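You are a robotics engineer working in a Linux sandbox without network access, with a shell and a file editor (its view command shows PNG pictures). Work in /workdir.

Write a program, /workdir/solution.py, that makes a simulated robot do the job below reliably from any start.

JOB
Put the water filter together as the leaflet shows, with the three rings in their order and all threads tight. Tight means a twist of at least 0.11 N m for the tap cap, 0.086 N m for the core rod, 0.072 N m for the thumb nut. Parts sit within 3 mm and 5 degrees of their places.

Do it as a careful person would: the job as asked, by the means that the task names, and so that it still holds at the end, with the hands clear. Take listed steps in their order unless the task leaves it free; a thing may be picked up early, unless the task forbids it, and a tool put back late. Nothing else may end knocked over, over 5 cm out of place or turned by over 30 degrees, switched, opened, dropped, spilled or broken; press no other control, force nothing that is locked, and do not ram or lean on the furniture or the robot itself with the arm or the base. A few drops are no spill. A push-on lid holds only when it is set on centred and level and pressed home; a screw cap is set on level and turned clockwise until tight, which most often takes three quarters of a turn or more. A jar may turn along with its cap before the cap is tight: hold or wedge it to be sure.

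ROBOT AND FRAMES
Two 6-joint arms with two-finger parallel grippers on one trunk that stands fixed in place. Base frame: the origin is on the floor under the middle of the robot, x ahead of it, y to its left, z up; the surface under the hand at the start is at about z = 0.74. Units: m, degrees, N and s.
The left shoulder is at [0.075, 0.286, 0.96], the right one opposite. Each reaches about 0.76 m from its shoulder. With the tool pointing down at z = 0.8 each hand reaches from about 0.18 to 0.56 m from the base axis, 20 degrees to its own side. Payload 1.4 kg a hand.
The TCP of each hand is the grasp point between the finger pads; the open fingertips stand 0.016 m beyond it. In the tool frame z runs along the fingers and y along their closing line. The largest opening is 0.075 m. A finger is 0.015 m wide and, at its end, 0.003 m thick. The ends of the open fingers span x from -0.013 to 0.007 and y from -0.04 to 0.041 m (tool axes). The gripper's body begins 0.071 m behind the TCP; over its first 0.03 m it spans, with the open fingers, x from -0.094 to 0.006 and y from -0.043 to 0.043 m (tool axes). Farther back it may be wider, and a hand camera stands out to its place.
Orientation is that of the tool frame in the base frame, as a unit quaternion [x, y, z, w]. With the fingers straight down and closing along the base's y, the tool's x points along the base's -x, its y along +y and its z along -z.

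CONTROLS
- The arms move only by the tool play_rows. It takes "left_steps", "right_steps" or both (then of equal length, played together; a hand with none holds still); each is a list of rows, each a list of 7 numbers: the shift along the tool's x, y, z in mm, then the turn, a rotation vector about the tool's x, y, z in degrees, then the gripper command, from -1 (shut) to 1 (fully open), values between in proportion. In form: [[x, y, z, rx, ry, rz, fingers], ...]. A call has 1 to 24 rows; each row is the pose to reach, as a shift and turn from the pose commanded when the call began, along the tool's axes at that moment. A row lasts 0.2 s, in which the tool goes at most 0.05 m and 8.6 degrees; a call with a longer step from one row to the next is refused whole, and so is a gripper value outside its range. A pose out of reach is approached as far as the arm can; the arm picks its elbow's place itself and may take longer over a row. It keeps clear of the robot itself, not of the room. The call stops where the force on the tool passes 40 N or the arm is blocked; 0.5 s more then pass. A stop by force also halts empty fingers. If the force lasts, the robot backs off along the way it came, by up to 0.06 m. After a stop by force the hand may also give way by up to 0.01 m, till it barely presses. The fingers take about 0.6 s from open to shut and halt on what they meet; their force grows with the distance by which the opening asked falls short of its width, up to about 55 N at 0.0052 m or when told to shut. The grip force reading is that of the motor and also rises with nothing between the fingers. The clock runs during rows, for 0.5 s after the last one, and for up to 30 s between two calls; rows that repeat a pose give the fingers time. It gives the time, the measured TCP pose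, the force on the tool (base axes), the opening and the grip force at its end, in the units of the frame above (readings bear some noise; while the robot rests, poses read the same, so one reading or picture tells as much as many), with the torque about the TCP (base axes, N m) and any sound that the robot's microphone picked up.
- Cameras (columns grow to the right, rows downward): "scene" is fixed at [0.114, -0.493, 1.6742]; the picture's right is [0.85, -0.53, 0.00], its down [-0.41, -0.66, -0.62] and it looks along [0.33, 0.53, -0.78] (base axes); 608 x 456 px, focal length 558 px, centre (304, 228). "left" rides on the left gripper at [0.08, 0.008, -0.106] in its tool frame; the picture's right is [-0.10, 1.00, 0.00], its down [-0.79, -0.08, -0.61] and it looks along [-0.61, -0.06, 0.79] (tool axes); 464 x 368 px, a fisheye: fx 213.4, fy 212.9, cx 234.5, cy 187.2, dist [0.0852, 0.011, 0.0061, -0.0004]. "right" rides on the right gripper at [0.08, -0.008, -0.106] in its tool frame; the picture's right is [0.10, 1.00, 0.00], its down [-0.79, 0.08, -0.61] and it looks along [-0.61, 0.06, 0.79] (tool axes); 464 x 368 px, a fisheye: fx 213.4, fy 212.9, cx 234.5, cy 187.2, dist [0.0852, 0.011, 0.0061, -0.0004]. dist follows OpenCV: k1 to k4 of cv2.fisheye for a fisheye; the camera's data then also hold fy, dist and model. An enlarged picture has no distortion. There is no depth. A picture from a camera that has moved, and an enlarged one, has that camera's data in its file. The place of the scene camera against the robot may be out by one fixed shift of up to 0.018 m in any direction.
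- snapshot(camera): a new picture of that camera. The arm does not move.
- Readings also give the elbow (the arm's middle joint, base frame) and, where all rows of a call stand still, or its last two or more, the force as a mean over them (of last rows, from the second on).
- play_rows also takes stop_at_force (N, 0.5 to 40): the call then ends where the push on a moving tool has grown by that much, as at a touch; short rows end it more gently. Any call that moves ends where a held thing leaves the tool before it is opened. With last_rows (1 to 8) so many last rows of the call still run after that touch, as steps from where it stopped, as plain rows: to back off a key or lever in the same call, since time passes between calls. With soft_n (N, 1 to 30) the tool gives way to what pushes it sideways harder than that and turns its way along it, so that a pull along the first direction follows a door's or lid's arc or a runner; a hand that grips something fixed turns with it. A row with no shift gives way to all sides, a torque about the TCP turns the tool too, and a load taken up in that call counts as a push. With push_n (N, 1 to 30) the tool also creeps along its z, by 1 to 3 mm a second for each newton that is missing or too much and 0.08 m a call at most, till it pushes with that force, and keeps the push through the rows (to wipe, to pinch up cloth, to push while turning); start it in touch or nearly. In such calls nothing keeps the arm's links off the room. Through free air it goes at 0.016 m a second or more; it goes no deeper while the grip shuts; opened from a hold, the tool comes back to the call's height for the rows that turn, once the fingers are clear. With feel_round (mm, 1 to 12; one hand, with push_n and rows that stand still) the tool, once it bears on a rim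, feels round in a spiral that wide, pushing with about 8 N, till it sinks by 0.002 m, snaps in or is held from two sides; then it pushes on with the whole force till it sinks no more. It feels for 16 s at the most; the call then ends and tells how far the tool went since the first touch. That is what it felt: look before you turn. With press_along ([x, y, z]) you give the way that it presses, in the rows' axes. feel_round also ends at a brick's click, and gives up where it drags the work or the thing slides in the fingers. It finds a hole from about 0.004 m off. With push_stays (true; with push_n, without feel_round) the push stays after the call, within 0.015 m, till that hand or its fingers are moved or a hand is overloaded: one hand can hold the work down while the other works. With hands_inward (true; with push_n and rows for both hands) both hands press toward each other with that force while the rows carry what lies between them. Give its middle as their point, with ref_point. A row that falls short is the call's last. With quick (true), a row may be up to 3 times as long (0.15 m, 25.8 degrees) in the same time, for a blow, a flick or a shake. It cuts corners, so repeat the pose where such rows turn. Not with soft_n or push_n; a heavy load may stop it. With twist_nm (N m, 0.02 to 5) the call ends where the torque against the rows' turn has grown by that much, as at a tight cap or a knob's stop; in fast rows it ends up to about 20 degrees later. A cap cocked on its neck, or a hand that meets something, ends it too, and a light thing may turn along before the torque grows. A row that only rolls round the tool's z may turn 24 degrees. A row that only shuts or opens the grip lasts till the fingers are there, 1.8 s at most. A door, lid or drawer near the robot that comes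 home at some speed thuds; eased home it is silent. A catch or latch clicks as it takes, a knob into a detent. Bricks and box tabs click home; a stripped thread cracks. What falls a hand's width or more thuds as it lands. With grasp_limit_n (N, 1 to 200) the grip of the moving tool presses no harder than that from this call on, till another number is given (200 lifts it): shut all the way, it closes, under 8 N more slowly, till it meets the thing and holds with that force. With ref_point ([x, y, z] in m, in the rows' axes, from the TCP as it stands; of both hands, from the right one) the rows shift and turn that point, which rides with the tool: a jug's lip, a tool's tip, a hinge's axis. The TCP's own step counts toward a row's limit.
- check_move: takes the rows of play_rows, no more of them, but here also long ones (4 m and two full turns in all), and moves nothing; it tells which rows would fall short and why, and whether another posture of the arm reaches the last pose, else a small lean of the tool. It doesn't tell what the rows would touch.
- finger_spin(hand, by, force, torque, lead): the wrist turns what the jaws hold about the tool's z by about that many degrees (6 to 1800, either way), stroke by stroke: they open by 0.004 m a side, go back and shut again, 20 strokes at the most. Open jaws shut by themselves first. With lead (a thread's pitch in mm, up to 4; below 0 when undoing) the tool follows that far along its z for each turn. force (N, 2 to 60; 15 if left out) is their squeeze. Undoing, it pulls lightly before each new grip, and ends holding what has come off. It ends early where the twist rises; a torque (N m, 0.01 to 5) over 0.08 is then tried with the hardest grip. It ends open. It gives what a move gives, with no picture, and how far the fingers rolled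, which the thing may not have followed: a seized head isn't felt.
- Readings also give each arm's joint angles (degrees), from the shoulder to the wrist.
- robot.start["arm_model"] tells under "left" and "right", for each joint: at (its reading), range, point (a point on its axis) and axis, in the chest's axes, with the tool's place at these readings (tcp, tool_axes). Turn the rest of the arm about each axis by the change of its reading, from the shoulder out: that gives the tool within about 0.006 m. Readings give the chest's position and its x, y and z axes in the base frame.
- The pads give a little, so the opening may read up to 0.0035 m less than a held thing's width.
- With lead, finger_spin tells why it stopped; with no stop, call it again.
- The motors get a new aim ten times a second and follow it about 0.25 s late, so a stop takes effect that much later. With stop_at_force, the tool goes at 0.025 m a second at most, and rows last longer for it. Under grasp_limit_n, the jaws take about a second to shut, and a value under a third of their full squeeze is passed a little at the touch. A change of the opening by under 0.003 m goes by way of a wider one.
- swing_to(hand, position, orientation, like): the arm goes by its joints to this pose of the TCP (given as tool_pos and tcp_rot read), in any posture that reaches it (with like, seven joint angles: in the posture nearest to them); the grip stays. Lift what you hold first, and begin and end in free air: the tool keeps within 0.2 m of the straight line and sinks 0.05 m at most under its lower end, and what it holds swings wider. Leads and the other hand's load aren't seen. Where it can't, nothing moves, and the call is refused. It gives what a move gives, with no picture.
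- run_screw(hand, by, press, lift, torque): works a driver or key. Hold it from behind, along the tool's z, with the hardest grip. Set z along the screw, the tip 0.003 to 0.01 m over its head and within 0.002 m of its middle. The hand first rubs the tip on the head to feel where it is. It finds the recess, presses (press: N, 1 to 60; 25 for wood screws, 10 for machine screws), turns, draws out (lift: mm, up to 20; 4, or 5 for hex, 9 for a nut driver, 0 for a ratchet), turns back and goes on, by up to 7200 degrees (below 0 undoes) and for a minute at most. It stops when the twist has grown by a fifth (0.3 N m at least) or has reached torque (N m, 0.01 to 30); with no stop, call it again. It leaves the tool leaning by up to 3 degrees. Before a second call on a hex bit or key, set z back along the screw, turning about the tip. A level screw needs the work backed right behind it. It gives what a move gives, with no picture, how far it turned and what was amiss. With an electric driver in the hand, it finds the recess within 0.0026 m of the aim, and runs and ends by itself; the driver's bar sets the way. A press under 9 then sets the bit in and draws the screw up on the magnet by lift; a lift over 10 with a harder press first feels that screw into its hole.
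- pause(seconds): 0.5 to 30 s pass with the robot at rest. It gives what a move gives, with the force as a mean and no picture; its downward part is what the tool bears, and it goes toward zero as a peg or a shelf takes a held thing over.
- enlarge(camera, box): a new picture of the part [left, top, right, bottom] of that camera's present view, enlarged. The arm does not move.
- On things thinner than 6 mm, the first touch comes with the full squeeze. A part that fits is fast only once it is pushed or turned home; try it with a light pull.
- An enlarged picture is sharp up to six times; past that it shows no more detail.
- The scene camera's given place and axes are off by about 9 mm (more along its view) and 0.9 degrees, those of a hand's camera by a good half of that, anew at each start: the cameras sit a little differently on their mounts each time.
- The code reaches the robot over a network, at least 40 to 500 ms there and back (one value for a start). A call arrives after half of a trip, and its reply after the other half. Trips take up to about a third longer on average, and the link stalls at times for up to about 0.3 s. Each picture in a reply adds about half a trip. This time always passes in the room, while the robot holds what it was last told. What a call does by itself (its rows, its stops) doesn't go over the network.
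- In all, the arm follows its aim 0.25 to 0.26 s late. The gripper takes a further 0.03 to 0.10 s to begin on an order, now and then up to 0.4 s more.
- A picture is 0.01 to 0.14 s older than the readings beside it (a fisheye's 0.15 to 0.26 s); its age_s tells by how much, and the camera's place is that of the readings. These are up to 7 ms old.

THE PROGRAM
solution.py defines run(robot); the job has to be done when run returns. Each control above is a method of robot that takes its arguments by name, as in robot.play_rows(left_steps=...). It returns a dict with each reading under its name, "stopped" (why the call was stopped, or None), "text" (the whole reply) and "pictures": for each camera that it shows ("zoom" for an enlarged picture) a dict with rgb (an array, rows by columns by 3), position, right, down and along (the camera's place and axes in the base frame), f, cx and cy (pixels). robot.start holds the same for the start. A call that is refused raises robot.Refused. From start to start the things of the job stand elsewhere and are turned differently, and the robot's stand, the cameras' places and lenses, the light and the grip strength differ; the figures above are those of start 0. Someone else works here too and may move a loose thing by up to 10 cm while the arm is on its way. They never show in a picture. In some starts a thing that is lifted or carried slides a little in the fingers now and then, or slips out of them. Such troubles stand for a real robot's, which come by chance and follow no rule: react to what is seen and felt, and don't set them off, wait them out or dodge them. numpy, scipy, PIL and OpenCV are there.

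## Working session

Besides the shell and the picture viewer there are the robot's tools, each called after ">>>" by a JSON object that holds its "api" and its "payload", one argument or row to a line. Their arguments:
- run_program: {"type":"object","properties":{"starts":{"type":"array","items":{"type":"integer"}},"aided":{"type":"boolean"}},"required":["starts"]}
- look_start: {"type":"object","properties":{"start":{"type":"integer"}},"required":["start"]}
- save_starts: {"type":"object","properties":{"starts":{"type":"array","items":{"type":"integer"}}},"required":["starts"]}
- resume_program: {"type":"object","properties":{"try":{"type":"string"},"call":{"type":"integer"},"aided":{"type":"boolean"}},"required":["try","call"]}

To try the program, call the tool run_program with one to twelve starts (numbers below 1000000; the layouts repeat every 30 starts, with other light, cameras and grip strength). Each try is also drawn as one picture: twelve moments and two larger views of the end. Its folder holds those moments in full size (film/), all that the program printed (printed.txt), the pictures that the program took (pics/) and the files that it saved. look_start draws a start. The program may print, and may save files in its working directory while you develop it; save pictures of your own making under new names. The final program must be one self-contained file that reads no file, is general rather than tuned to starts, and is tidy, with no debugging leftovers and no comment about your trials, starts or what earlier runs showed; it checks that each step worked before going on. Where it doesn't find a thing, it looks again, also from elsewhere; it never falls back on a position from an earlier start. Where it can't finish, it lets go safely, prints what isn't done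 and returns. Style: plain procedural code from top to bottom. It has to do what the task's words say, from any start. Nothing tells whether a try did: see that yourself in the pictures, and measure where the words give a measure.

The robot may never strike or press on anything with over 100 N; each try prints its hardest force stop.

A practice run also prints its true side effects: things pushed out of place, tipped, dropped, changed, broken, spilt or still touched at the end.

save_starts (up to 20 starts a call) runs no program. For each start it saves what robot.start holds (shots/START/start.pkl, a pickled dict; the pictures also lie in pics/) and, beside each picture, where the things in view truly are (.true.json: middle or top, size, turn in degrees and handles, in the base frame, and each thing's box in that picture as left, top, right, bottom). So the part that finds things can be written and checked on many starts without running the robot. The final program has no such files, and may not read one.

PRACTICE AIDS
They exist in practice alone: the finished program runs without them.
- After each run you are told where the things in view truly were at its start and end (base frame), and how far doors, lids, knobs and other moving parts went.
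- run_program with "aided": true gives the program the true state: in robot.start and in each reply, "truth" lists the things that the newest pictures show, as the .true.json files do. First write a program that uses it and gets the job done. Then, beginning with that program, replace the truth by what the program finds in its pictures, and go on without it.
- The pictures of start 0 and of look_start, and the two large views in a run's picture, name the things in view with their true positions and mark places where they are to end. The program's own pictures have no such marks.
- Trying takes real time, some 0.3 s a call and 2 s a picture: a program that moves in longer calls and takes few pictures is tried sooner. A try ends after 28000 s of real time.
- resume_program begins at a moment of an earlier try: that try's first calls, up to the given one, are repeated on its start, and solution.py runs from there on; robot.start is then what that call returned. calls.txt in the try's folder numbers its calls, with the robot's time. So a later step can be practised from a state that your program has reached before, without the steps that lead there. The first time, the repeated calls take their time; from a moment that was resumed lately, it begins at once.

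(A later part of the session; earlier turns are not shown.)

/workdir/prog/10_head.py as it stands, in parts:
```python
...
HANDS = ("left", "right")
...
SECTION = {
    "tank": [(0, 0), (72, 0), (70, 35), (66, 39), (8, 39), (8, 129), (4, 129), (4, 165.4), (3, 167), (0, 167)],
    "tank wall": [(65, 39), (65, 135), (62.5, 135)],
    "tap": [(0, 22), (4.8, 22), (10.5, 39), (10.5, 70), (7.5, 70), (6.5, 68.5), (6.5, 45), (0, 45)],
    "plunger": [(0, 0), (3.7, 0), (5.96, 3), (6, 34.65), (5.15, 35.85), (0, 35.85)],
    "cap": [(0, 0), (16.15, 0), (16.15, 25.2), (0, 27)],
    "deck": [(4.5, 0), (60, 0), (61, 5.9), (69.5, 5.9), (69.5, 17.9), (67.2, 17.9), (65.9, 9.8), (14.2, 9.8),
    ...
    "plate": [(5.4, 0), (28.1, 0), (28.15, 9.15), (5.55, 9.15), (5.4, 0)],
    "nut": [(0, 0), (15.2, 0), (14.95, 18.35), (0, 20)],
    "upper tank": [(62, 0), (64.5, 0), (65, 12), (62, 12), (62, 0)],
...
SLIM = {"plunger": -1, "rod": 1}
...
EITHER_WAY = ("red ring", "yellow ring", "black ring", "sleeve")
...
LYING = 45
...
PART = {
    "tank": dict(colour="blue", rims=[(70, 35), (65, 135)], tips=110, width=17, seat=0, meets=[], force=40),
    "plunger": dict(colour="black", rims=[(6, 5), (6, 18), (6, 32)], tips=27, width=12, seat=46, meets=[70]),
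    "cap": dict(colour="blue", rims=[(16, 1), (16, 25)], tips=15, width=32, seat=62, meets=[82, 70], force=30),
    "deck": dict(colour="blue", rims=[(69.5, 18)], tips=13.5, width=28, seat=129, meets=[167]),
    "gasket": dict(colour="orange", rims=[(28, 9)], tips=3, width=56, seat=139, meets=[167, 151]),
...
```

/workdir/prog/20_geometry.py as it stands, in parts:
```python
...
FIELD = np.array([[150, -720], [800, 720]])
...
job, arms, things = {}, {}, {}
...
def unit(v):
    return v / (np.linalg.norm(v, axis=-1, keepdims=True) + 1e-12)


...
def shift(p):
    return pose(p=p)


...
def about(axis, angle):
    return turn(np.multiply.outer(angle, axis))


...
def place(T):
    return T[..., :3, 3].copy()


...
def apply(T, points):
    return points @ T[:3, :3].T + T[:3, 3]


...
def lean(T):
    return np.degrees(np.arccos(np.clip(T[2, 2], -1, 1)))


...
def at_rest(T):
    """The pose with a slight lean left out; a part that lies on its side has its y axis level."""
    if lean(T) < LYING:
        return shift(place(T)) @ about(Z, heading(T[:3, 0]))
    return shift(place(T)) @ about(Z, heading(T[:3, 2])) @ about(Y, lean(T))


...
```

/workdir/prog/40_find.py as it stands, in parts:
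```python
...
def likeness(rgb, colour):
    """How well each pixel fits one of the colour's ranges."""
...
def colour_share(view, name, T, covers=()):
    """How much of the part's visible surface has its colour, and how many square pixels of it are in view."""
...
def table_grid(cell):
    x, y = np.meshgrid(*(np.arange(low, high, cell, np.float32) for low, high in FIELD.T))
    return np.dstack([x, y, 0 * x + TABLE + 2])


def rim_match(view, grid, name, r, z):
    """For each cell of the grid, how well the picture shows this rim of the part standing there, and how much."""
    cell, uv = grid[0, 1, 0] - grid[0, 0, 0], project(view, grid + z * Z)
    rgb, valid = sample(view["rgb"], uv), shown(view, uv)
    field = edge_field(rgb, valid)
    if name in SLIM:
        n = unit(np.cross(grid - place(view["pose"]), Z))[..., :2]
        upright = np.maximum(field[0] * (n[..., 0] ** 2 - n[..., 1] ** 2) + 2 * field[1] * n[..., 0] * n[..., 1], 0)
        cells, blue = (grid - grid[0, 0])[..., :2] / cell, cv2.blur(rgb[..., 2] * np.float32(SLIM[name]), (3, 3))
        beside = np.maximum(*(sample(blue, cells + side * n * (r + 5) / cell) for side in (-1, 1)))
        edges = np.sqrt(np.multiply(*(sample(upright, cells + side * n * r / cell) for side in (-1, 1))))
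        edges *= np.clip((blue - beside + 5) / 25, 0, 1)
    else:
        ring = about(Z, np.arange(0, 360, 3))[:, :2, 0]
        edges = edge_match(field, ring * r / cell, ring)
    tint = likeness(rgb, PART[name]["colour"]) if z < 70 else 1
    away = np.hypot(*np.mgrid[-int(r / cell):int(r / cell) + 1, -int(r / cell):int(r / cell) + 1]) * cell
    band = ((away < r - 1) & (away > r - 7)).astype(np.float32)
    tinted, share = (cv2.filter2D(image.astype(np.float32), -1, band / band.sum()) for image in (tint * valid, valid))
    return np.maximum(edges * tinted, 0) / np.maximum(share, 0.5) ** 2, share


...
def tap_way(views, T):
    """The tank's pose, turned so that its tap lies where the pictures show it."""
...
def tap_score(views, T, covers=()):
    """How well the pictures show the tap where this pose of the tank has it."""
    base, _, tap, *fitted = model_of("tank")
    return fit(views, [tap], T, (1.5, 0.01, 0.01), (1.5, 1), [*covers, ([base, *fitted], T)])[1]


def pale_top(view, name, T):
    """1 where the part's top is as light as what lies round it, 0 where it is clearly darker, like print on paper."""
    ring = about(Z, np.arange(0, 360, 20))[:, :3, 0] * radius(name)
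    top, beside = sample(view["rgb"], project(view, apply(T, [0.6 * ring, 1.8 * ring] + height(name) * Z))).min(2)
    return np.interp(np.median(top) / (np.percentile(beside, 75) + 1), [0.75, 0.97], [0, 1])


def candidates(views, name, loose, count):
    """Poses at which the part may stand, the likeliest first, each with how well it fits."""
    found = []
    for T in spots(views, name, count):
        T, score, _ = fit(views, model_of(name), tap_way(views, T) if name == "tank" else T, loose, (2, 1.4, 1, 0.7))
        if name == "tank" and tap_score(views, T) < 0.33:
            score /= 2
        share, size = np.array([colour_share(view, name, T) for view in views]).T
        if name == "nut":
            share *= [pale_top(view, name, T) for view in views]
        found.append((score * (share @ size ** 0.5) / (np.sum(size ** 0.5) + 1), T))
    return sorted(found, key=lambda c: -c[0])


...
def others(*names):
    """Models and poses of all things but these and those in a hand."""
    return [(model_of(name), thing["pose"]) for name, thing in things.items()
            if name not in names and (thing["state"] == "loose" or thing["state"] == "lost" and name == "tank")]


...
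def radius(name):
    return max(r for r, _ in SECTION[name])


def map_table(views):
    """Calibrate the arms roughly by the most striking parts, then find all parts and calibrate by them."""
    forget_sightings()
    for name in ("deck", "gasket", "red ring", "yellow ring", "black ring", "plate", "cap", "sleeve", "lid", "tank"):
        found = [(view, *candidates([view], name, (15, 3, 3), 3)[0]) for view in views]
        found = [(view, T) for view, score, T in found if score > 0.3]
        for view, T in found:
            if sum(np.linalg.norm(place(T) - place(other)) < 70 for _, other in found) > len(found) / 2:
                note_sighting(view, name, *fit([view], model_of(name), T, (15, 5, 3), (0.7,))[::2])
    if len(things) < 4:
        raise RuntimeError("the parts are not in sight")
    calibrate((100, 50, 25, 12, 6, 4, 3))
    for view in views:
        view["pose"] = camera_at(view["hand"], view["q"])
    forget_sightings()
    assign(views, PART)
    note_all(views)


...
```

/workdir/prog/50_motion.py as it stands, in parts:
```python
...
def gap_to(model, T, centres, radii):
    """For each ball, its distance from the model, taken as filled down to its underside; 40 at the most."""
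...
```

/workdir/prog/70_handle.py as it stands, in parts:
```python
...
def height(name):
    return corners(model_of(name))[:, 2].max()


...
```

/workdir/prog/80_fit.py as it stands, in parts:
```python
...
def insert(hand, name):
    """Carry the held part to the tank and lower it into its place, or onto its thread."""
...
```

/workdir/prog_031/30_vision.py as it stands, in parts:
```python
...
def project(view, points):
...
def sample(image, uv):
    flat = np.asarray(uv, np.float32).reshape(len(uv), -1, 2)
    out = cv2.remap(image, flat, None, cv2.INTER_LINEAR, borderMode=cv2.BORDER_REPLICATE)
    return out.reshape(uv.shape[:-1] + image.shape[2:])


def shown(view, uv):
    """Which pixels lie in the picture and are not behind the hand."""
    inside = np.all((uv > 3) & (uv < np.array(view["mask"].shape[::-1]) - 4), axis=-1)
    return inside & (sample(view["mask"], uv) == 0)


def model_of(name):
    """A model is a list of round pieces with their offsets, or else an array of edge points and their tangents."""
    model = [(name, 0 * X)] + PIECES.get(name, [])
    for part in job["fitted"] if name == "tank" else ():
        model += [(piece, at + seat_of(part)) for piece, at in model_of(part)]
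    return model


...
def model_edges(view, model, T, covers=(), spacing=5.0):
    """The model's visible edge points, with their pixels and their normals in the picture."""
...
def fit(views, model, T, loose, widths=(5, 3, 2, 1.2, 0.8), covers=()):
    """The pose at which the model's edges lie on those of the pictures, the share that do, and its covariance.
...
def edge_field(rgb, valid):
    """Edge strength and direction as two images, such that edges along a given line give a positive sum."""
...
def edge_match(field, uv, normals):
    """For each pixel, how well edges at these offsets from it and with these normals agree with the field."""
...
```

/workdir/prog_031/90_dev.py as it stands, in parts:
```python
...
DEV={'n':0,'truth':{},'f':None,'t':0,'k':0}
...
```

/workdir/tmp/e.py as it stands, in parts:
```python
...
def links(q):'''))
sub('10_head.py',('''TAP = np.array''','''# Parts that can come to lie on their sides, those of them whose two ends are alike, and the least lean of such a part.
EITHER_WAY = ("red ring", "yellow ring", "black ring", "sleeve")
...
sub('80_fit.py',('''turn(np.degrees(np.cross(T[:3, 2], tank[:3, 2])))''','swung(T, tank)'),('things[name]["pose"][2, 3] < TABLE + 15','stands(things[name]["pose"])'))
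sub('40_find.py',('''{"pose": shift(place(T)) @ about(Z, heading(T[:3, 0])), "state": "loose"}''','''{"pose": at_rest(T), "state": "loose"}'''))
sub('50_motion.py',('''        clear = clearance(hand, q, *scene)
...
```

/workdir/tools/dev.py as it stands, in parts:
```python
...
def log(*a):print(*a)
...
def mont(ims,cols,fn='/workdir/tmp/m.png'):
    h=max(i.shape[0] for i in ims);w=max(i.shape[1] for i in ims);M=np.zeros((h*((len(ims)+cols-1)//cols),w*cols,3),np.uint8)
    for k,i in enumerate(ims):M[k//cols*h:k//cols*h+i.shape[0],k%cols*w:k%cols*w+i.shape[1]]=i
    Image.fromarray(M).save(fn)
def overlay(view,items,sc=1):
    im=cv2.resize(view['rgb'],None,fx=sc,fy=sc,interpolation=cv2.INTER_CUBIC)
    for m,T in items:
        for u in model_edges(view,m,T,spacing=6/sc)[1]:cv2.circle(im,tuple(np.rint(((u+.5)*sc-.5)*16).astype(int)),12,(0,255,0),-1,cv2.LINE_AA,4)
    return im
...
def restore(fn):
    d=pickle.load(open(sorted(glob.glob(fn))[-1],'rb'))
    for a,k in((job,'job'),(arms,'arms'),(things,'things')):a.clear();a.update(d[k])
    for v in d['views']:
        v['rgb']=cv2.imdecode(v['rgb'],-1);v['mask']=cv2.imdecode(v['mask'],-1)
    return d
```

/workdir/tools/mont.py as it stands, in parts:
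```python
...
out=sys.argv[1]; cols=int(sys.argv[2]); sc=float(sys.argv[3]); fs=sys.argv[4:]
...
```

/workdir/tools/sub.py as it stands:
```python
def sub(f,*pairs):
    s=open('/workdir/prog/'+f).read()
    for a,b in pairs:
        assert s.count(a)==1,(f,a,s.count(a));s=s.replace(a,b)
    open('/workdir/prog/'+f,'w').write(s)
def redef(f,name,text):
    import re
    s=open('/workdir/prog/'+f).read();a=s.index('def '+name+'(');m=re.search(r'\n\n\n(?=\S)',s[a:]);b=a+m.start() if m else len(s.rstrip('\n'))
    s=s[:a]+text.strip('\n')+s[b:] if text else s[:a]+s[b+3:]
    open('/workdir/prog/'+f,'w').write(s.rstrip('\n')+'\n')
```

View /workdir/tmp/m.png

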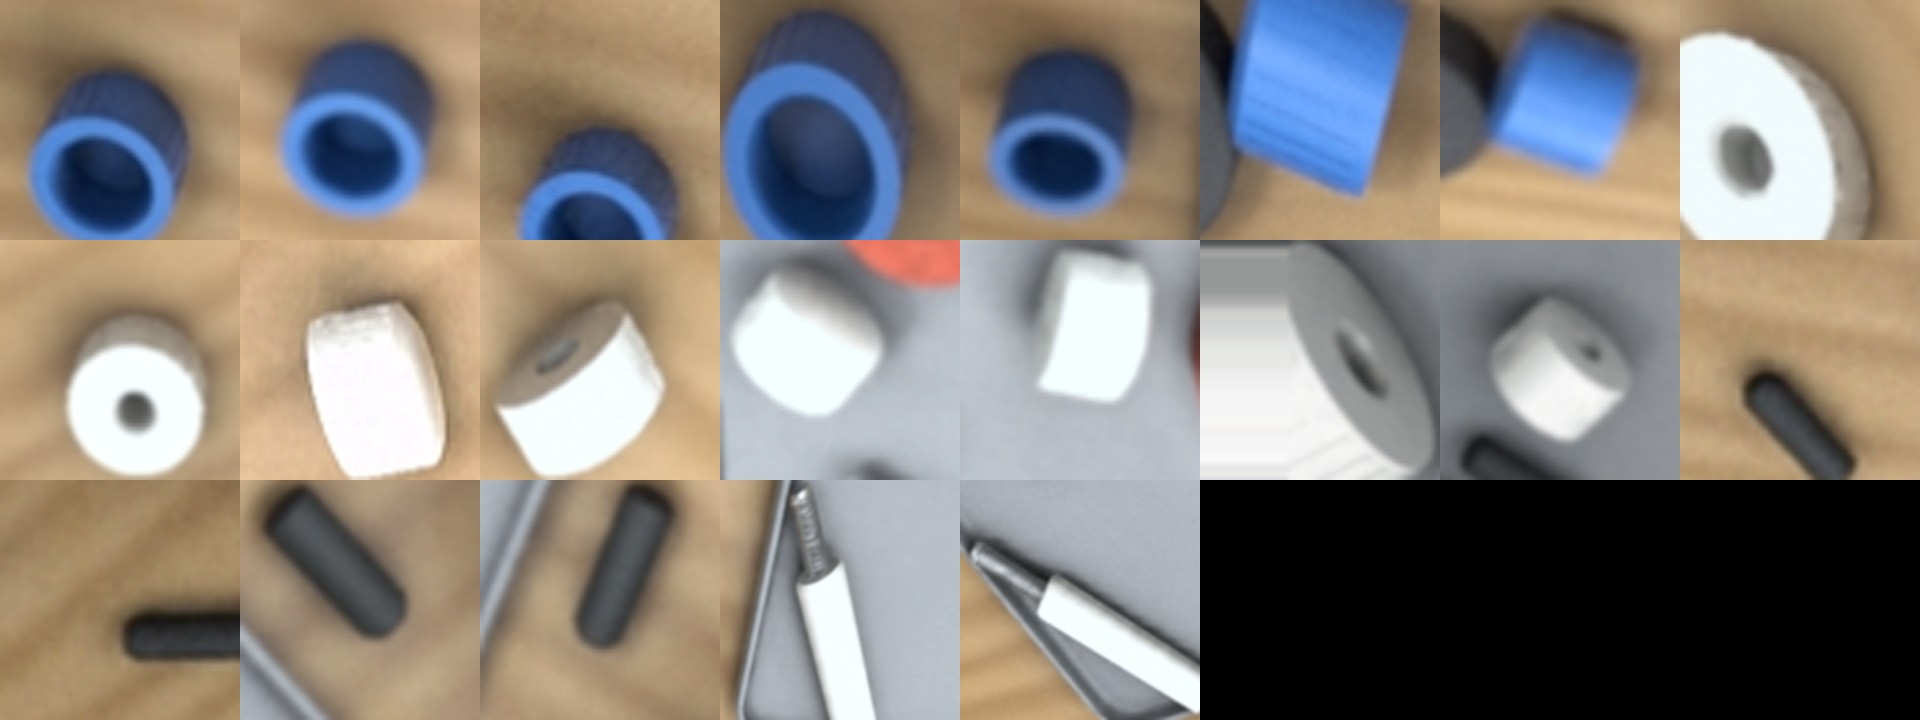

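```bash
cd /workdir && cp -r prog prog_032 && python - <<'E'
import sys;sys.path.insert(0,'tools')
from sub import *
sub('10_head.py',
('"cap": [(0, 0), (16.15, 0),','"cap": [(0, 0), (11.3, 0), (16.15, 0),'),
('"nut": [(0, 0), (15.2, 0),','"nut": [(0, 0), (4.2, 0), (15.2, 0),'))
redef('40_find.py','rim_match','''
def rim_match(view, grid, name, r, z, across):
    """For each cell of the grid, how well the picture shows this rim of the part over it, and how much of it.

    Slim parts are known by their two sides, and so are lying ones, for which across tells where the sides are."""
    cell, uv, sight = grid[0, 1, 0] - grid[0, 0, 0], project(view, grid + z * Z), grid - place(view["pose"])
    rgb, valid = sample(view["rgb"], uv), shown(view, uv)
    field = edge_field(rgb, valid)
    if name in SLIM or across is not None:
        n = unit(np.cross(sight, Z))[..., :2] if across is None else across
        along = np.maximum(field[0] * (n[..., 0] ** 2 - n[..., 1] ** 2) + 2 * field[1] * n[..., 0] * n[..., 1], 0)
        half = r * np.hypot((sight[..., :2] * n).sum(2, keepdims=True) / sight[..., 2:], 1)
        cells = (grid - grid[0, 0])[..., :2] / cell
        edges = np.sqrt(np.multiply(*(sample(along, cells + side * n * half / cell) for side in (-1, 1))))
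        if name in SLIM:
            blue = cv2.blur(rgb[..., 2] * np.float32(SLIM[name]), (3, 3))
            beside = np.maximum(*(sample(blue, cells + side * n * (half + 5) / cell) for side in (-1, 1)))
            edges *= np.clip((blue - beside + 5) / 25, 0, 1)
    else:
        ring = about(Z, np.arange(0, 360, 3))[:, :2, 0]
        edges = edge_match(field, ring * r / cell, ring)
    tint = likeness(rgb, PART[name]["colour"]) if z < 70 else 1
    away = np.hypot(*np.mgrid[-int(r / cell):int(r / cell) + 1, -int(r / cell):int(r / cell) + 1]) * cell
    band = ((away < r - 1) & (away > r - 7)).astype(np.float32)
    tinted, share = (cv2.filter2D(image.astype(np.float32), -1, band / band.sum()) for image in (tint * valid, valid))
    return np.maximum(edges * tinted, 0) / np.maximum(share, 0.5) ** 2, share
''')
redef('40_find.py','spots','''
def evidence(views, grid, name, rims, across=None):
    """For each cell of the grid, how well these rims and the part's colour show there in all the pictures."""
    total, seen = np.zeros((2,) + grid.shape[:2])
    for view in views:
        coarse = grid[::8, ::8]
        rows, columns = np.nonzero(shown(view, project(view, coarse))
                                   & (np.linalg.norm(coarse - place(view["pose"]), axis=2) < 600))
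        if len(rows) > 8:
            cut = np.s_[8 * rows.min():8 * rows.max() + 8, 8 * columns.min():8 * columns.max() + 8]
            scores, shares = zip(*(rim_match(view, grid[cut], name, r, z, across) for r, z in rims))
            weight = (np.min(shares, 0) * 400 / np.linalg.norm(grid[cut] - place(view["pose"]), axis=2)) ** 2
            total[cut] += weight * np.prod(np.add(scores, 0.01), 0) ** (0.5 / len(rims))
            seen[cut] += weight
    return total / (seen + 0.5)


def peaks(score, grid, count, apart):
    """The cells with the best scores, at least so far apart."""
    cells = []
    for _ in range(count):
        cells.append(np.unravel_index(score.argmax(), score.shape))
        score = score * (np.linalg.norm(grid - grid[cells[-1]], axis=2) >= apart)
    return cells


def spots(views, name, count):
    """Poses at which the part may stand."""
    rims = PART[name]["rims"]
    grid = table_grid(max(2.0, rims[0][0] ** 0.5 / 2))
    return [shift(grid[cell]) for cell in peaks(evidence(views, grid, name, rims), grid, count, rims[0][0] + 10)]


def waist(name):
    """The middle of the part's widest stretch."""
    return max(z for r, z in SECTION[name] if r > radius(name) - 1) / 2 * Z


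def end_for_end(name, T):
    return T @ shift(2 * waist(name)) @ about(Y, 180)


def lying_spots(views, name, count):
    """Poses at which the part may lie on its side."""
    grid, r, ways, scores = table_grid(2.0), radius(name), about(Z, np.arange(0, 180, 12)), []
    for way in ways:
        score = evidence(views, grid, name, [(r, r)], way[:2, 1])
        steps = np.linspace(-0.9, 0.9, 9)[:, None] * waist(name)[2] * way[:2, 0]
        scores.append(sum(sample(score, (grid[..., :2] + step - FIELD[0]) / 2) for step in steps))
    best = np.argmax(scores, 0)
    found = [shift(grid[cell] + r * Z) @ ways[best[cell]] @ about(Y, 90) @ shift(-waist(name))
             for cell in peaks(np.max(scores, 0), grid, count, r + 10)]
    return found + [end_for_end(name, T) for T in found if name not in EITHER_WAY]
''')
redef('40_find.py','candidates','''
def candidates(views, name, starts, loose, widths=(2, 1.4, 1, 0.7)):
    """The part fitted from each of these poses, as (score, name, pose), the likeliest first."""
    found = []
    for T in starts:
        T, score, _ = fit(views, model_of(name), tap_way(views, T) if name == "tank" else T, loose, widths)
        if name == "tank" and tap_score(views, T) < 0.33:
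            score /= 2
        share, size = np.array([colour_share(view, name, T) for view in views]).T
        if name == "nut" and lean(T) < LYING:
            share *= [pale_top(view, name, T) for view in views]
        found.append((score * (share @ size ** 0.5) / (np.sum(size ** 0.5) + 1), name, T))
    return sorted(found, key=lambda c: -c[0])


def standing(views, name):
    return candidates(views, name, spots(views, name, 50 if name in SLIM else 5), (2, 0.3, 3))


def lying(views, name):
    return candidates(views, name, lying_spots(views, name, 12), (3, 4, 3), (4, 3, 2, 1.4, 1, 0.7))


def right_way_round(views, name, T):
    """The part's pose, turned end for end if the pictures show clearly more of its edges that way."""
    found = []
    for start in (T, end_for_end(name, T)):
        fitted, score, _ = fit(views, model_of(name), start, (3, 2, 3), (2, 1.2, 0.8), others(name))
        count = sum(len(model_edges(view, model_of(name), fitted, others(name), 2)[0]) for view in views)
        found.append(((score - 0.3) * count, fitted))
    log("  way round", name, found[0][0], found[1][0])  #DEV
    return found[1][1] if found[1][0] > 1.05 * abs(found[0][0]) else T
''')
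redef('40_find.py','assign','''
def assign(found, least=0.3):
    """Give each lost part the best of its candidates, and no place to two parts."""
    for score, name, T in sorted(found, key=lambda c: -c[0]):
        taken = any(np.linalg.norm((apply(T, waist(name)) - apply(thing["pose"], waist(other)))[:2])
                    < radius(name) + radius(other) - 5 if lean(T) < LYING else
                    gap_to(model_of(other), thing["pose"], apply(T, waist(name)[None]), 0) < 4
                    for other, thing in things.items() if thing["state"] == "loose")
        log("   candidate", name, round(score, 2), place(T), round(lean(T)), "taken" * taken, "had" * (name in things)) if score > (0.35 if taken else 0.2) else 0  #DEV
        if things.get(name, {}).get("state", "lost") == "lost" and score > least and not taken:
            things[name] = {"pose": at_rest(T), "state": "loose"}
''')
sub('40_find.py',
('''        found = [(view, *candidates([view], name, (15, 3, 3), 3)[0]) for view in views]
        found = [(view, T) for view, score, T in found if score > 0.3]''','''        found = [(view, *candidates([view], name, spots([view], name, 3), (15, 3, 3))[0]) for view in views]
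        found = [(view, T) for view, score, _, T in found if score > 0.3]'''),
('    assign(views, PART)','    assign([candidate for name in PART for candidate in standing(views, name)])'))
E
cat > tools/t_lie.py <<'E'
# t_lie.py starts... : fallen-part search on the 032 views
import dev
from dev import *
dev.log=lambda *a:print('      ',*a) if 'way round' in a[0] else 0
ims=[]
for s in sys.argv[1:]:
    V={h:restore(f'runs/032_start{s}/k*round_{h}.pkl')['views'] for h in HANDS};d=restore(f'runs/032_start{s}/k*round_right.pkl')
    for n in ('plunger','rod','sleeve','cap','nut'):
        t=d['truth'][n];c=np.array(t['centre'])*1000;views=V['right'] if c[1]<0 else V['left'];t0=time.time()
        A=standing(views,n);B=lying(views,n);out=[]
        for sc,_,T in sorted(A+B,key=lambda c:-c[0])[:6]:
            out.append(f"{sc:.2f}/{lean(T):.0f}/{np.linalg.norm(apply(T,height(n)/2*Z)-c):.0f}")
        print(s,n,t['tilt'],c,*out,f'{time.time()-t0:.0f}s',flush=True)
        T=max(A+B,key=lambda c:c[0])[2];T=right_way_round(views,n,T);m=apply(T,height(n)/2*Z)
        vs=[v for v in views[1::2] if shown(v,project(v,m[None]))[0]] or views
        v=min(vs,key=lambda v:np.linalg.norm(project(v,m[None])[0]-232));im=overlay(v,[(model_of(n),T)],2);w=int(2*max(60,1.7*height(n))*v['f'][0]/np.linalg.norm(m-place(v['pose'])))
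        ims.append(cv2.resize(cv2.getRectSubPix(im,(w,w),tuple(2*project(v,m[None])[0])),(240,240),interpolation=cv2.INTER_CUBIC))
mont(ims,5,f'tmp/lie{sys.argv[1]}.png')
E
(python tools/t_lie.py 0 31 32 > tmp/a.txt 2>&1 &  python tools/t_lie.py 36 41 43 > tmp/b.txt 2>&1; wait); cat tmp/a.txt tmp/b.txt; python tools/mont.py tmp/m.png 1 1 tmp/lie0.png tmp/lie36.png
```

```text
0 plunger 90 [ 393. -114.  750.] 0.59/90/9 0.59/93/8 0.25/0/369 0.24/0/349 0.22/0/434 0.21/0/130 7s
         way round plunger 111.0519562797454 111.86340717164637
0 rod 90 [ 491. -301.  752.] 0.43/89/10 0.39/90/32 0.36/89/13 0.30/0/552 0.28/96/7 0.27/83/51 8s
         way round rod 173.44136139432078 104.80199260132663
0 sleeve 90 [ 380. -228.  771.] 0.56/88/9 0.23/86/514 0.21/95/480 0.21/81/152 0.20/84/472 0.18/96/352 5s
         way round sleeve 381.26585256896396 419.53749712979015
0 cap 180 [ 344. -449.  753.] 0.66/0/11 0.39/88/9 0.37/95/8 0.21/90/661 0.20/0/543 0.19/87/622 6s
         way round cap 83.19765521659336 114.10754168544764
0 nut 90 [274.  16. 755.] 0.55/89/7 0.51/91/7 0.38/88/525 0.37/0/9 0.34/86/470 0.30/87/565 6s
         way round nut 53.09632294659686 51.04509974676269
31 plunger 90 [ 396. -109.  746.] 0.66/89/8 0.63/87/10 0.33/0/25 0.32/0/15 0.29/90/287 0.29/0/323 7s
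         way round plunger 124.61160374208995 113.0822854269139
31 rod 90 [ 409. -339.  752.] 0.49/89/9 0.41/85/7 0.40/89/14 0.40/86/553 0.37/88/505 0.31/88/15 8s
         way round rod 149.237166298288 63.83696493343147
31 sleeve 90 [ 91. 160.  73.] 0.29/89/913 0.26/93/924 0.26/0/933 0.25/84/919 0.20/82/960 0.18/95/944 5s
         way round sleeve 40.95161958047942 29.882229994365062
31 cap 90 [ 500. -417.  756.] 0.57/91/8 0.53/92/7 0.31/0/8 0.30/91/741 0.27/0/627 0.25/88/737 6s
         way round cap 207.1263219026566 153.31677186308346
31 nut 90 [ 334. -308.  759.] 0.37/89/323 0.33/83/9 0.30/0/9 0.30/88/593 0.29/87/103 0.26/82/70 6s
         way round nut 52.46853688861126 24.1535762898068
32 plunger 90 [467. 149. 746.] 0.60/88/8 0.59/87/7 0.25/88/330 0.25/93/329 0.24/87/197 0.22/88/130 8s
         way round plunger 135.92037188421816 118.62025792184161
32 rod 90 [ 454. -181.  752.] 0.34/89/10 0.33/0/527 0.29/90/31 0.25/0/428 0.25/0/411 0.24/85/11 9s
         way round rod 162.34685672901605 59.61907949562656
32 sleeve 90 [529. -83. 772.] 0.53/90/10 0.25/83/281 0.19/94/182 0.19/87/271 0.14/93/123 0.14/93/77 6s
         way round sleeve 227.81878919079503 259.3221584810837
32 cap 180 [ 596. -318.  753.] 0.52/0/10 0.29/90/572 0.29/97/9 0.28/91/537 0.27/89/11 0.26/86/622 7s
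         way round cap 131.20180887375344 188.92459549221843
32 nut 180 [333.  21. 750.] 0.64/0/9 0.40/89/458 0.36/87/10 0.30/93/11 0.28/91/455 0.25/0/190 6s
         way round nut 123.72653430283042 155.2744864915884
36 plunger 90 [ 333. -200.  750.] 0.33/0/11 0.28/0/359 0.27/92/415 0.27/91/405 0.25/89/406 0.25/91/416 7s
         way round plunger 13.558238203729468 1.7212545996995912
36 rod 90 [ 384. -314.  752.] 0.44/89/3 0.38/89/22 0.33/86/3 0.31/0/585 0.28/92/212 0.27/87/22 8s
         way round rod 124.93548602794426 52.950034121574774
36 sleeve 90 [ 380. -180.  771.] 0.57/91/1 0.21/83/151 0.21/87/335 0.20/97/171 0.18/0/340 0.16/87/422 5s
         way round sleeve 461.95683611619665 379.8921389500284
36 cap 180 [ 390. -441.  753.] 0.48/0/3 0.33/92/6 0.32/87/4 0.27/88/644 0.27/0/631 0.23/93/645 6s
         way round cap 80.65659077243448 113.21126607961247
36 nut 0 [ 386. -340.  754.] 0.58/0/1 0.33/92/1 0.30/89/222 0.29/84/5 0.25/86/461 0.23/0/461 6s
         way round nut 102.18811430998542 70.25268806138581
41 plunger 90 [ 468. -391.  746.] 0.67/91/23 0.64/91/23 0.29/0/475 0.27/90/115 0.25/0/316 0.25/91/115 7s
         way round plunger 154.30312371323538 148.6779096432152
41 rod 87 [ 407. -288.  754.] 0.39/77/547 0.37/86/24 0.34/0/500 0.31/0/595 0.30/85/24 0.30/92/404 8s
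         way round rod 19.57837653689826 1.1509482133159628
41 sleeve 90 [ 444. -283.  772.] 0.56/90/23 0.32/89/521 0.26/83/480 0.25/91/436 0.23/90/227 0.22/92/389 6s
         way round sleeve 542.3755318108936 521.0823898258843
41 cap 180 [ 325. -440.  753.] 0.62/0/23 0.37/89/20 0.33/92/20 0.30/0/494 0.28/89/698 0.26/0/492 7s
         way round cap 77.46344211328459 111.29574018705452
41 nut 90 [ 364. -108.  759.] 0.37/88/296 0.31/91/296 0.31/98/26 0.30/93/25 0.24/0/25 0.22/0/164 6s
         way round nut 29.94863280817384 14.281785267845581
43 plunger 90 [ 438. -315.  750.] 0.29/0/378 0.27/88/422 0.26/89/179 0.25/0/393 0.25/0/594 0.24/92/180 8s
         way round plunger 13.695972047015909 9.820232206899552
43 rod 90 [ 461. -336.  752.] 0.48/88/5 0.47/89/5 0.42/90/27 0.37/87/7 0.29/89/28 0.27/0/495 9s
         way round rod 166.79092781035183 98.86465457567147
43 sleeve 69 [ 364. -194.  781.] 0.35/97/14 0.29/88/449 0.24/81/385 0.23/94/485 0.20/90/346 0.19/95/463 6s
         way round sleeve 125.27717342765509 118.0795051277274
43 cap 180 [ 492. -417.  753.] 0.53/0/6 0.29/94/3 0.27/88/4 0.24/86/553 0.24/0/599 0.23/87/531 7s
         way round cap 155.9631880521382 212.8722865009794
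43 nut 90 [ 418. -278.  759.] 0.30/0/8 0.23/89/394 0.23/0/170 0.20/91/79 0.20/86/80 0.20/89/102 6s
         way round nut 30.689141636455965 8.005503071738424
```

View /workdir/tmp/m.png

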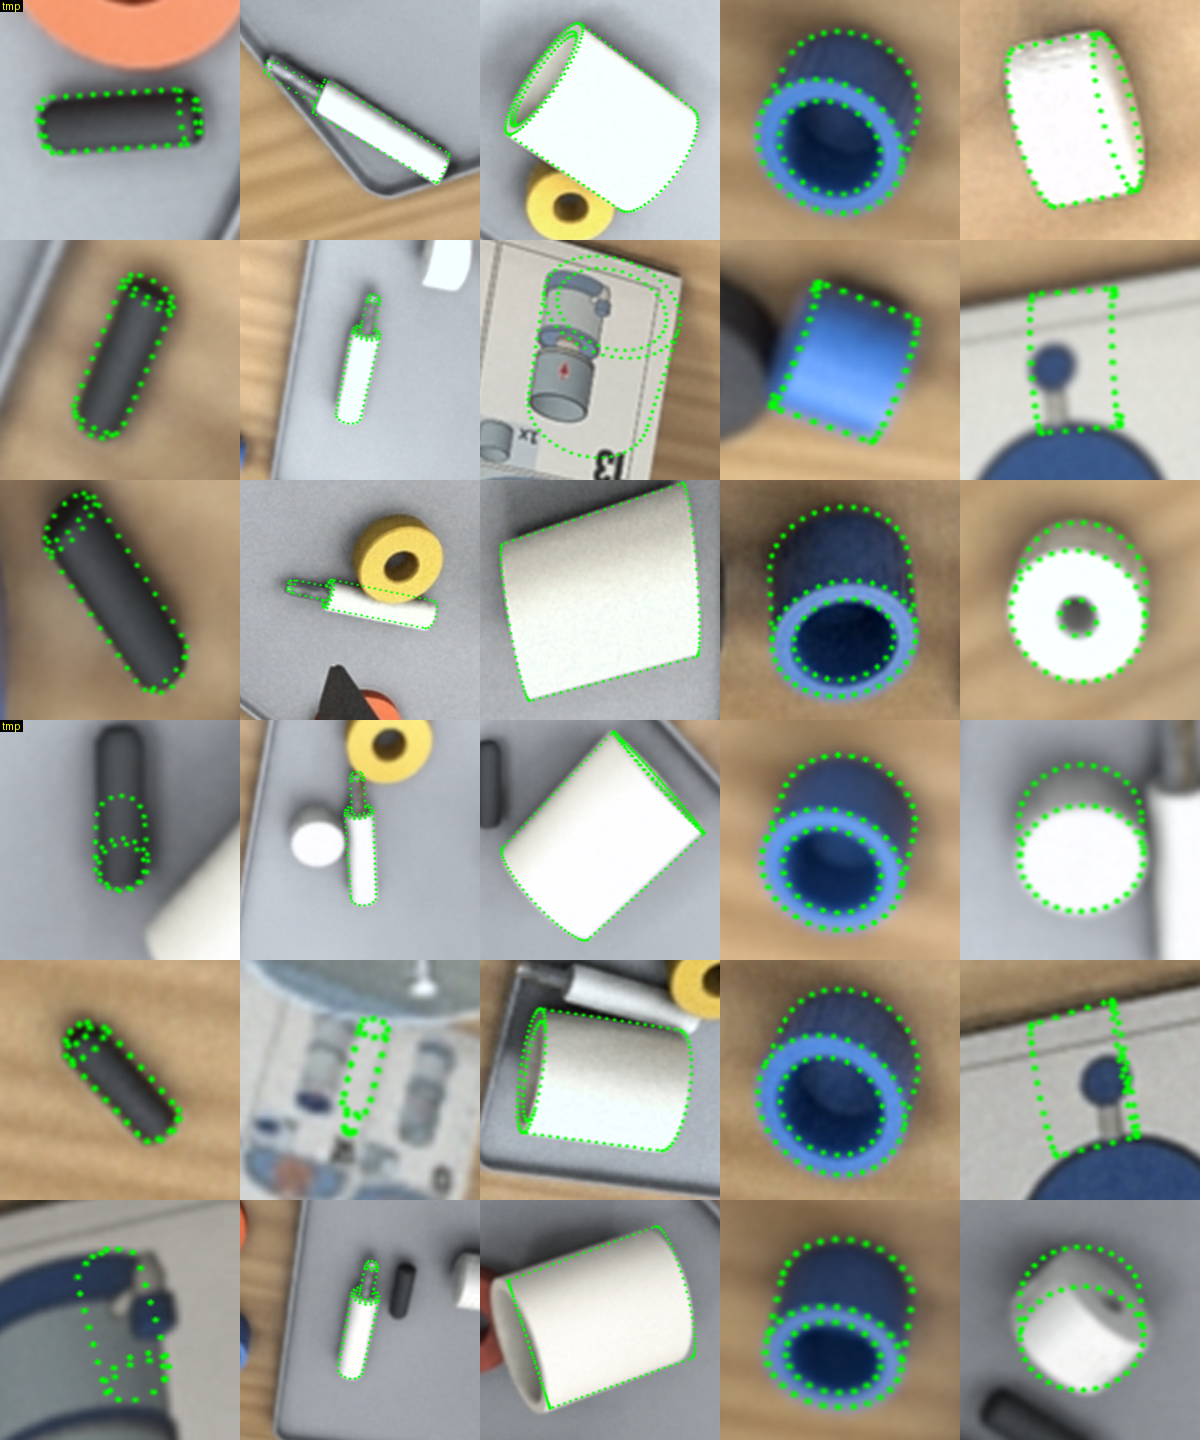

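```bash
cd /workdir && python - <<'E'
import sys;sys.path.insert(0,'tools')
from sub import *
redef('40_find.py','lying_spots','''
def nearness(name, points):
    """How likely each place is for a lost part, by where the part last was."""
    return np.interp(np.linalg.norm((points - place(things[name]["pose"]))[..., :2], axis=-1), [170, 330], [1, 0.65])


def lying_spots(views, name, count):
    """Poses at which the part may lie on its side: where its two sides show for just its length."""
    grid, r, half, ways, scores = table_grid(2.0), radius(name), waist(name)[2], about(Z, np.arange(0, 180, 12)), []
    for way in ways:
        score = evidence(views, grid, name, [(r, r)], way[:2, 1])
        before, *along, after = (sample(score, (grid[..., :2] + step * way[:2, 0] - FIELD[0]) / 2)
                                 for step in np.r_[-half - 12, np.linspace(-0.8, 0.8, 7) * half, half + 12])
        scores.append(np.mean(along, 0) - 0.6 * np.maximum(before, after))
    best = np.argmax(scores, 0)
    found = [shift(grid[cell] + r * Z) @ ways[best[cell]] @ about(Y, 90) @ shift(-waist(name))
             for cell in peaks(np.max(scores, 0) * nearness(name, grid), grid, count, r + 5)]
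    return found + [end_for_end(name, T) for T in found if name not in EITHER_WAY]
''')
s=open('tools/t_lie.py').read()
s=s.replace("out=[]\n","out=[]\n        A,B=[[(sc*nearness(n,place(T)),n,T) for sc,_,T in L] for L in (A,B)]\n",1)
open('tools/t_lie.py','w').write(s)
E
(python tools/t_lie.py 0 31 32 > tmp/a.txt 2>&1 &  python tools/t_lie.py 36 41 43 > tmp/b.txt 2>&1; wait); cat tmp/a.txt tmp/b.txt | grep -v 'way round'
```

```text
0 plunger 90 [ 393. -114.  750.] 0.59/90/9 0.59/93/8 0.58/91/9 0.56/93/9 0.24/91/16 0.22/93/246 8s
0 rod 90 [ 491. -301.  752.] 0.43/89/10 0.43/90/10 0.41/91/33 0.39/90/32 0.31/84/12 0.26/101/12 9s
0 sleeve 90 [ 380. -228.  771.] 0.56/88/9 0.25/89/155 0.16/97/350 0.14/86/516 0.12/0/17 0.12/85/56 6s
0 cap 180 [ 344. -449.  753.] 0.66/0/11 0.39/88/9 0.37/95/8 0.21/87/667 0.14/93/661 0.13/0/543 6s
0 nut 90 [274.  16. 755.] 0.54/89/7 0.47/91/7 0.37/0/9 0.29/90/171 0.24/90/141 0.24/90/172 6s
31 plunger 90 [ 396. -109.  746.] 0.66/89/9 0.66/89/8 0.63/87/10 0.63/87/10 0.33/0/25 0.32/0/15 7s
31 rod 90 [ 409. -339.  752.] 0.50/89/10 0.49/89/9 0.40/89/14 0.40/89/14 0.39/84/7 0.30/88/14 8s
31 sleeve 90 [ 91. 160.  73.] 0.19/87/910 0.18/93/784 0.17/89/914 0.17/0/933 0.15/88/863 0.13/81/961 6s
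31 cap 90 [ 500. -417.  756.] 0.54/92/7 0.54/90/8 0.31/0/8 0.20/91/741 0.18/0/627 0.16/88/737 7s
31 nut 90 [ 334. -308.  759.] 0.35/82/9 0.33/94/49 0.30/0/9 0.27/86/14 0.25/0/66 0.23/87/44 7s
32 plunger 90 [467. 149. 746.] 0.60/88/8 0.60/88/8 0.60/87/8 0.59/88/7 0.59/87/7 0.51/93/7 9s
32 rod 90 [ 454. -181.  752.] 0.34/89/10 0.29/90/31 0.22/94/8 0.21/0/527 0.21/95/22 0.19/81/153 10s
32 sleeve 90 [529. -83. 772.] 0.55/89/10 0.22/89/49 0.15/95/18 0.14/87/261 0.13/92/115 0.13/0/8 7s
32 cap 180 [ 596. -318.  753.] 0.52/0/10 0.30/97/9 0.27/89/11 0.19/89/583 0.18/90/570 0.17/91/535 8s
32 nut 180 [333.  21. 750.] 0.64/0/9 0.39/91/10 0.32/89/12 0.25/0/190 0.16/0/346 0.15/88/237 7s
36 plunger 90 [ 333. -200.  750.] 0.54/85/2 0.53/86/1 0.51/94/1 0.50/93/1 0.47/88/2 0.33/0/11 8s
36 rod 90 [ 384. -314.  752.] 0.45/89/3 0.44/89/3 0.38/89/22 0.37/88/22 0.33/86/3 0.32/88/5 8s
36 sleeve 90 [ 380. -180.  771.] 0.57/91/1 0.18/81/152 0.16/91/76 0.14/0/118 0.14/82/331 0.14/96/41 6s
36 cap 180 [ 390. -441.  753.] 0.48/0/3 0.33/94/4 0.32/87/4 0.22/87/769 0.18/93/771 0.18/88/644 6s
36 nut 0 [ 386. -340.  754.] 0.58/0/1 0.33/83/4 0.33/87/2 0.29/81/221 0.25/88/28 0.23/86/37 6s
41 plunger 90 [ 468. -391.  746.] 0.67/91/23 0.67/92/23 0.67/91/23 0.64/91/23 0.64/90/23 0.64/90/23 7s
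41 rod 87 [ 407. -288.  754.] 0.38/86/23 0.36/88/24 0.30/90/39 0.24/96/38 0.22/0/500 0.21/88/38 8s
41 sleeve 90 [ 444. -283.  772.] 0.56/90/23 0.24/82/27 0.21/89/521 0.16/0/13 0.16/85/276 0.16/89/227 6s
41 cap 180 [ 325. -440.  753.] 0.62/0/23 0.37/89/20 0.33/92/20 0.19/0/494 0.18/89/698 0.17/88/487 7s
41 nut 90 [ 364. -108.  759.] 0.66/89/22 0.54/91/22 0.34/88/296 0.29/92/294 0.24/0/25 0.24/78/206 7s
43 plunger 90 [ 438. -315.  750.] 0.54/90/5 0.54/89/5 0.28/90/250 0.26/88/249 0.21/88/180 0.21/89/162 8s
43 rod 90 [ 461. -336.  752.] 0.48/88/5 0.47/88/5 0.42/90/26 0.36/87/7 0.32/86/25 0.30/91/41 10s
43 sleeve 69 [ 364. -194.  781.] 0.35/97/14 0.20/90/57 0.19/88/449 0.17/95/199 0.15/90/349 0.13/99/125 6s
43 cap 180 [ 492. -417.  753.] 0.53/0/6 0.29/93/3 0.26/89/4 0.20/89/714 0.19/90/716 0.16/79/590 8s
43 nut 90 [ 418. -278.  759.] 0.52/91/3 0.48/88/5 0.30/0/8 0.23/0/170 0.20/88/212 0.19/90/86 7s
```

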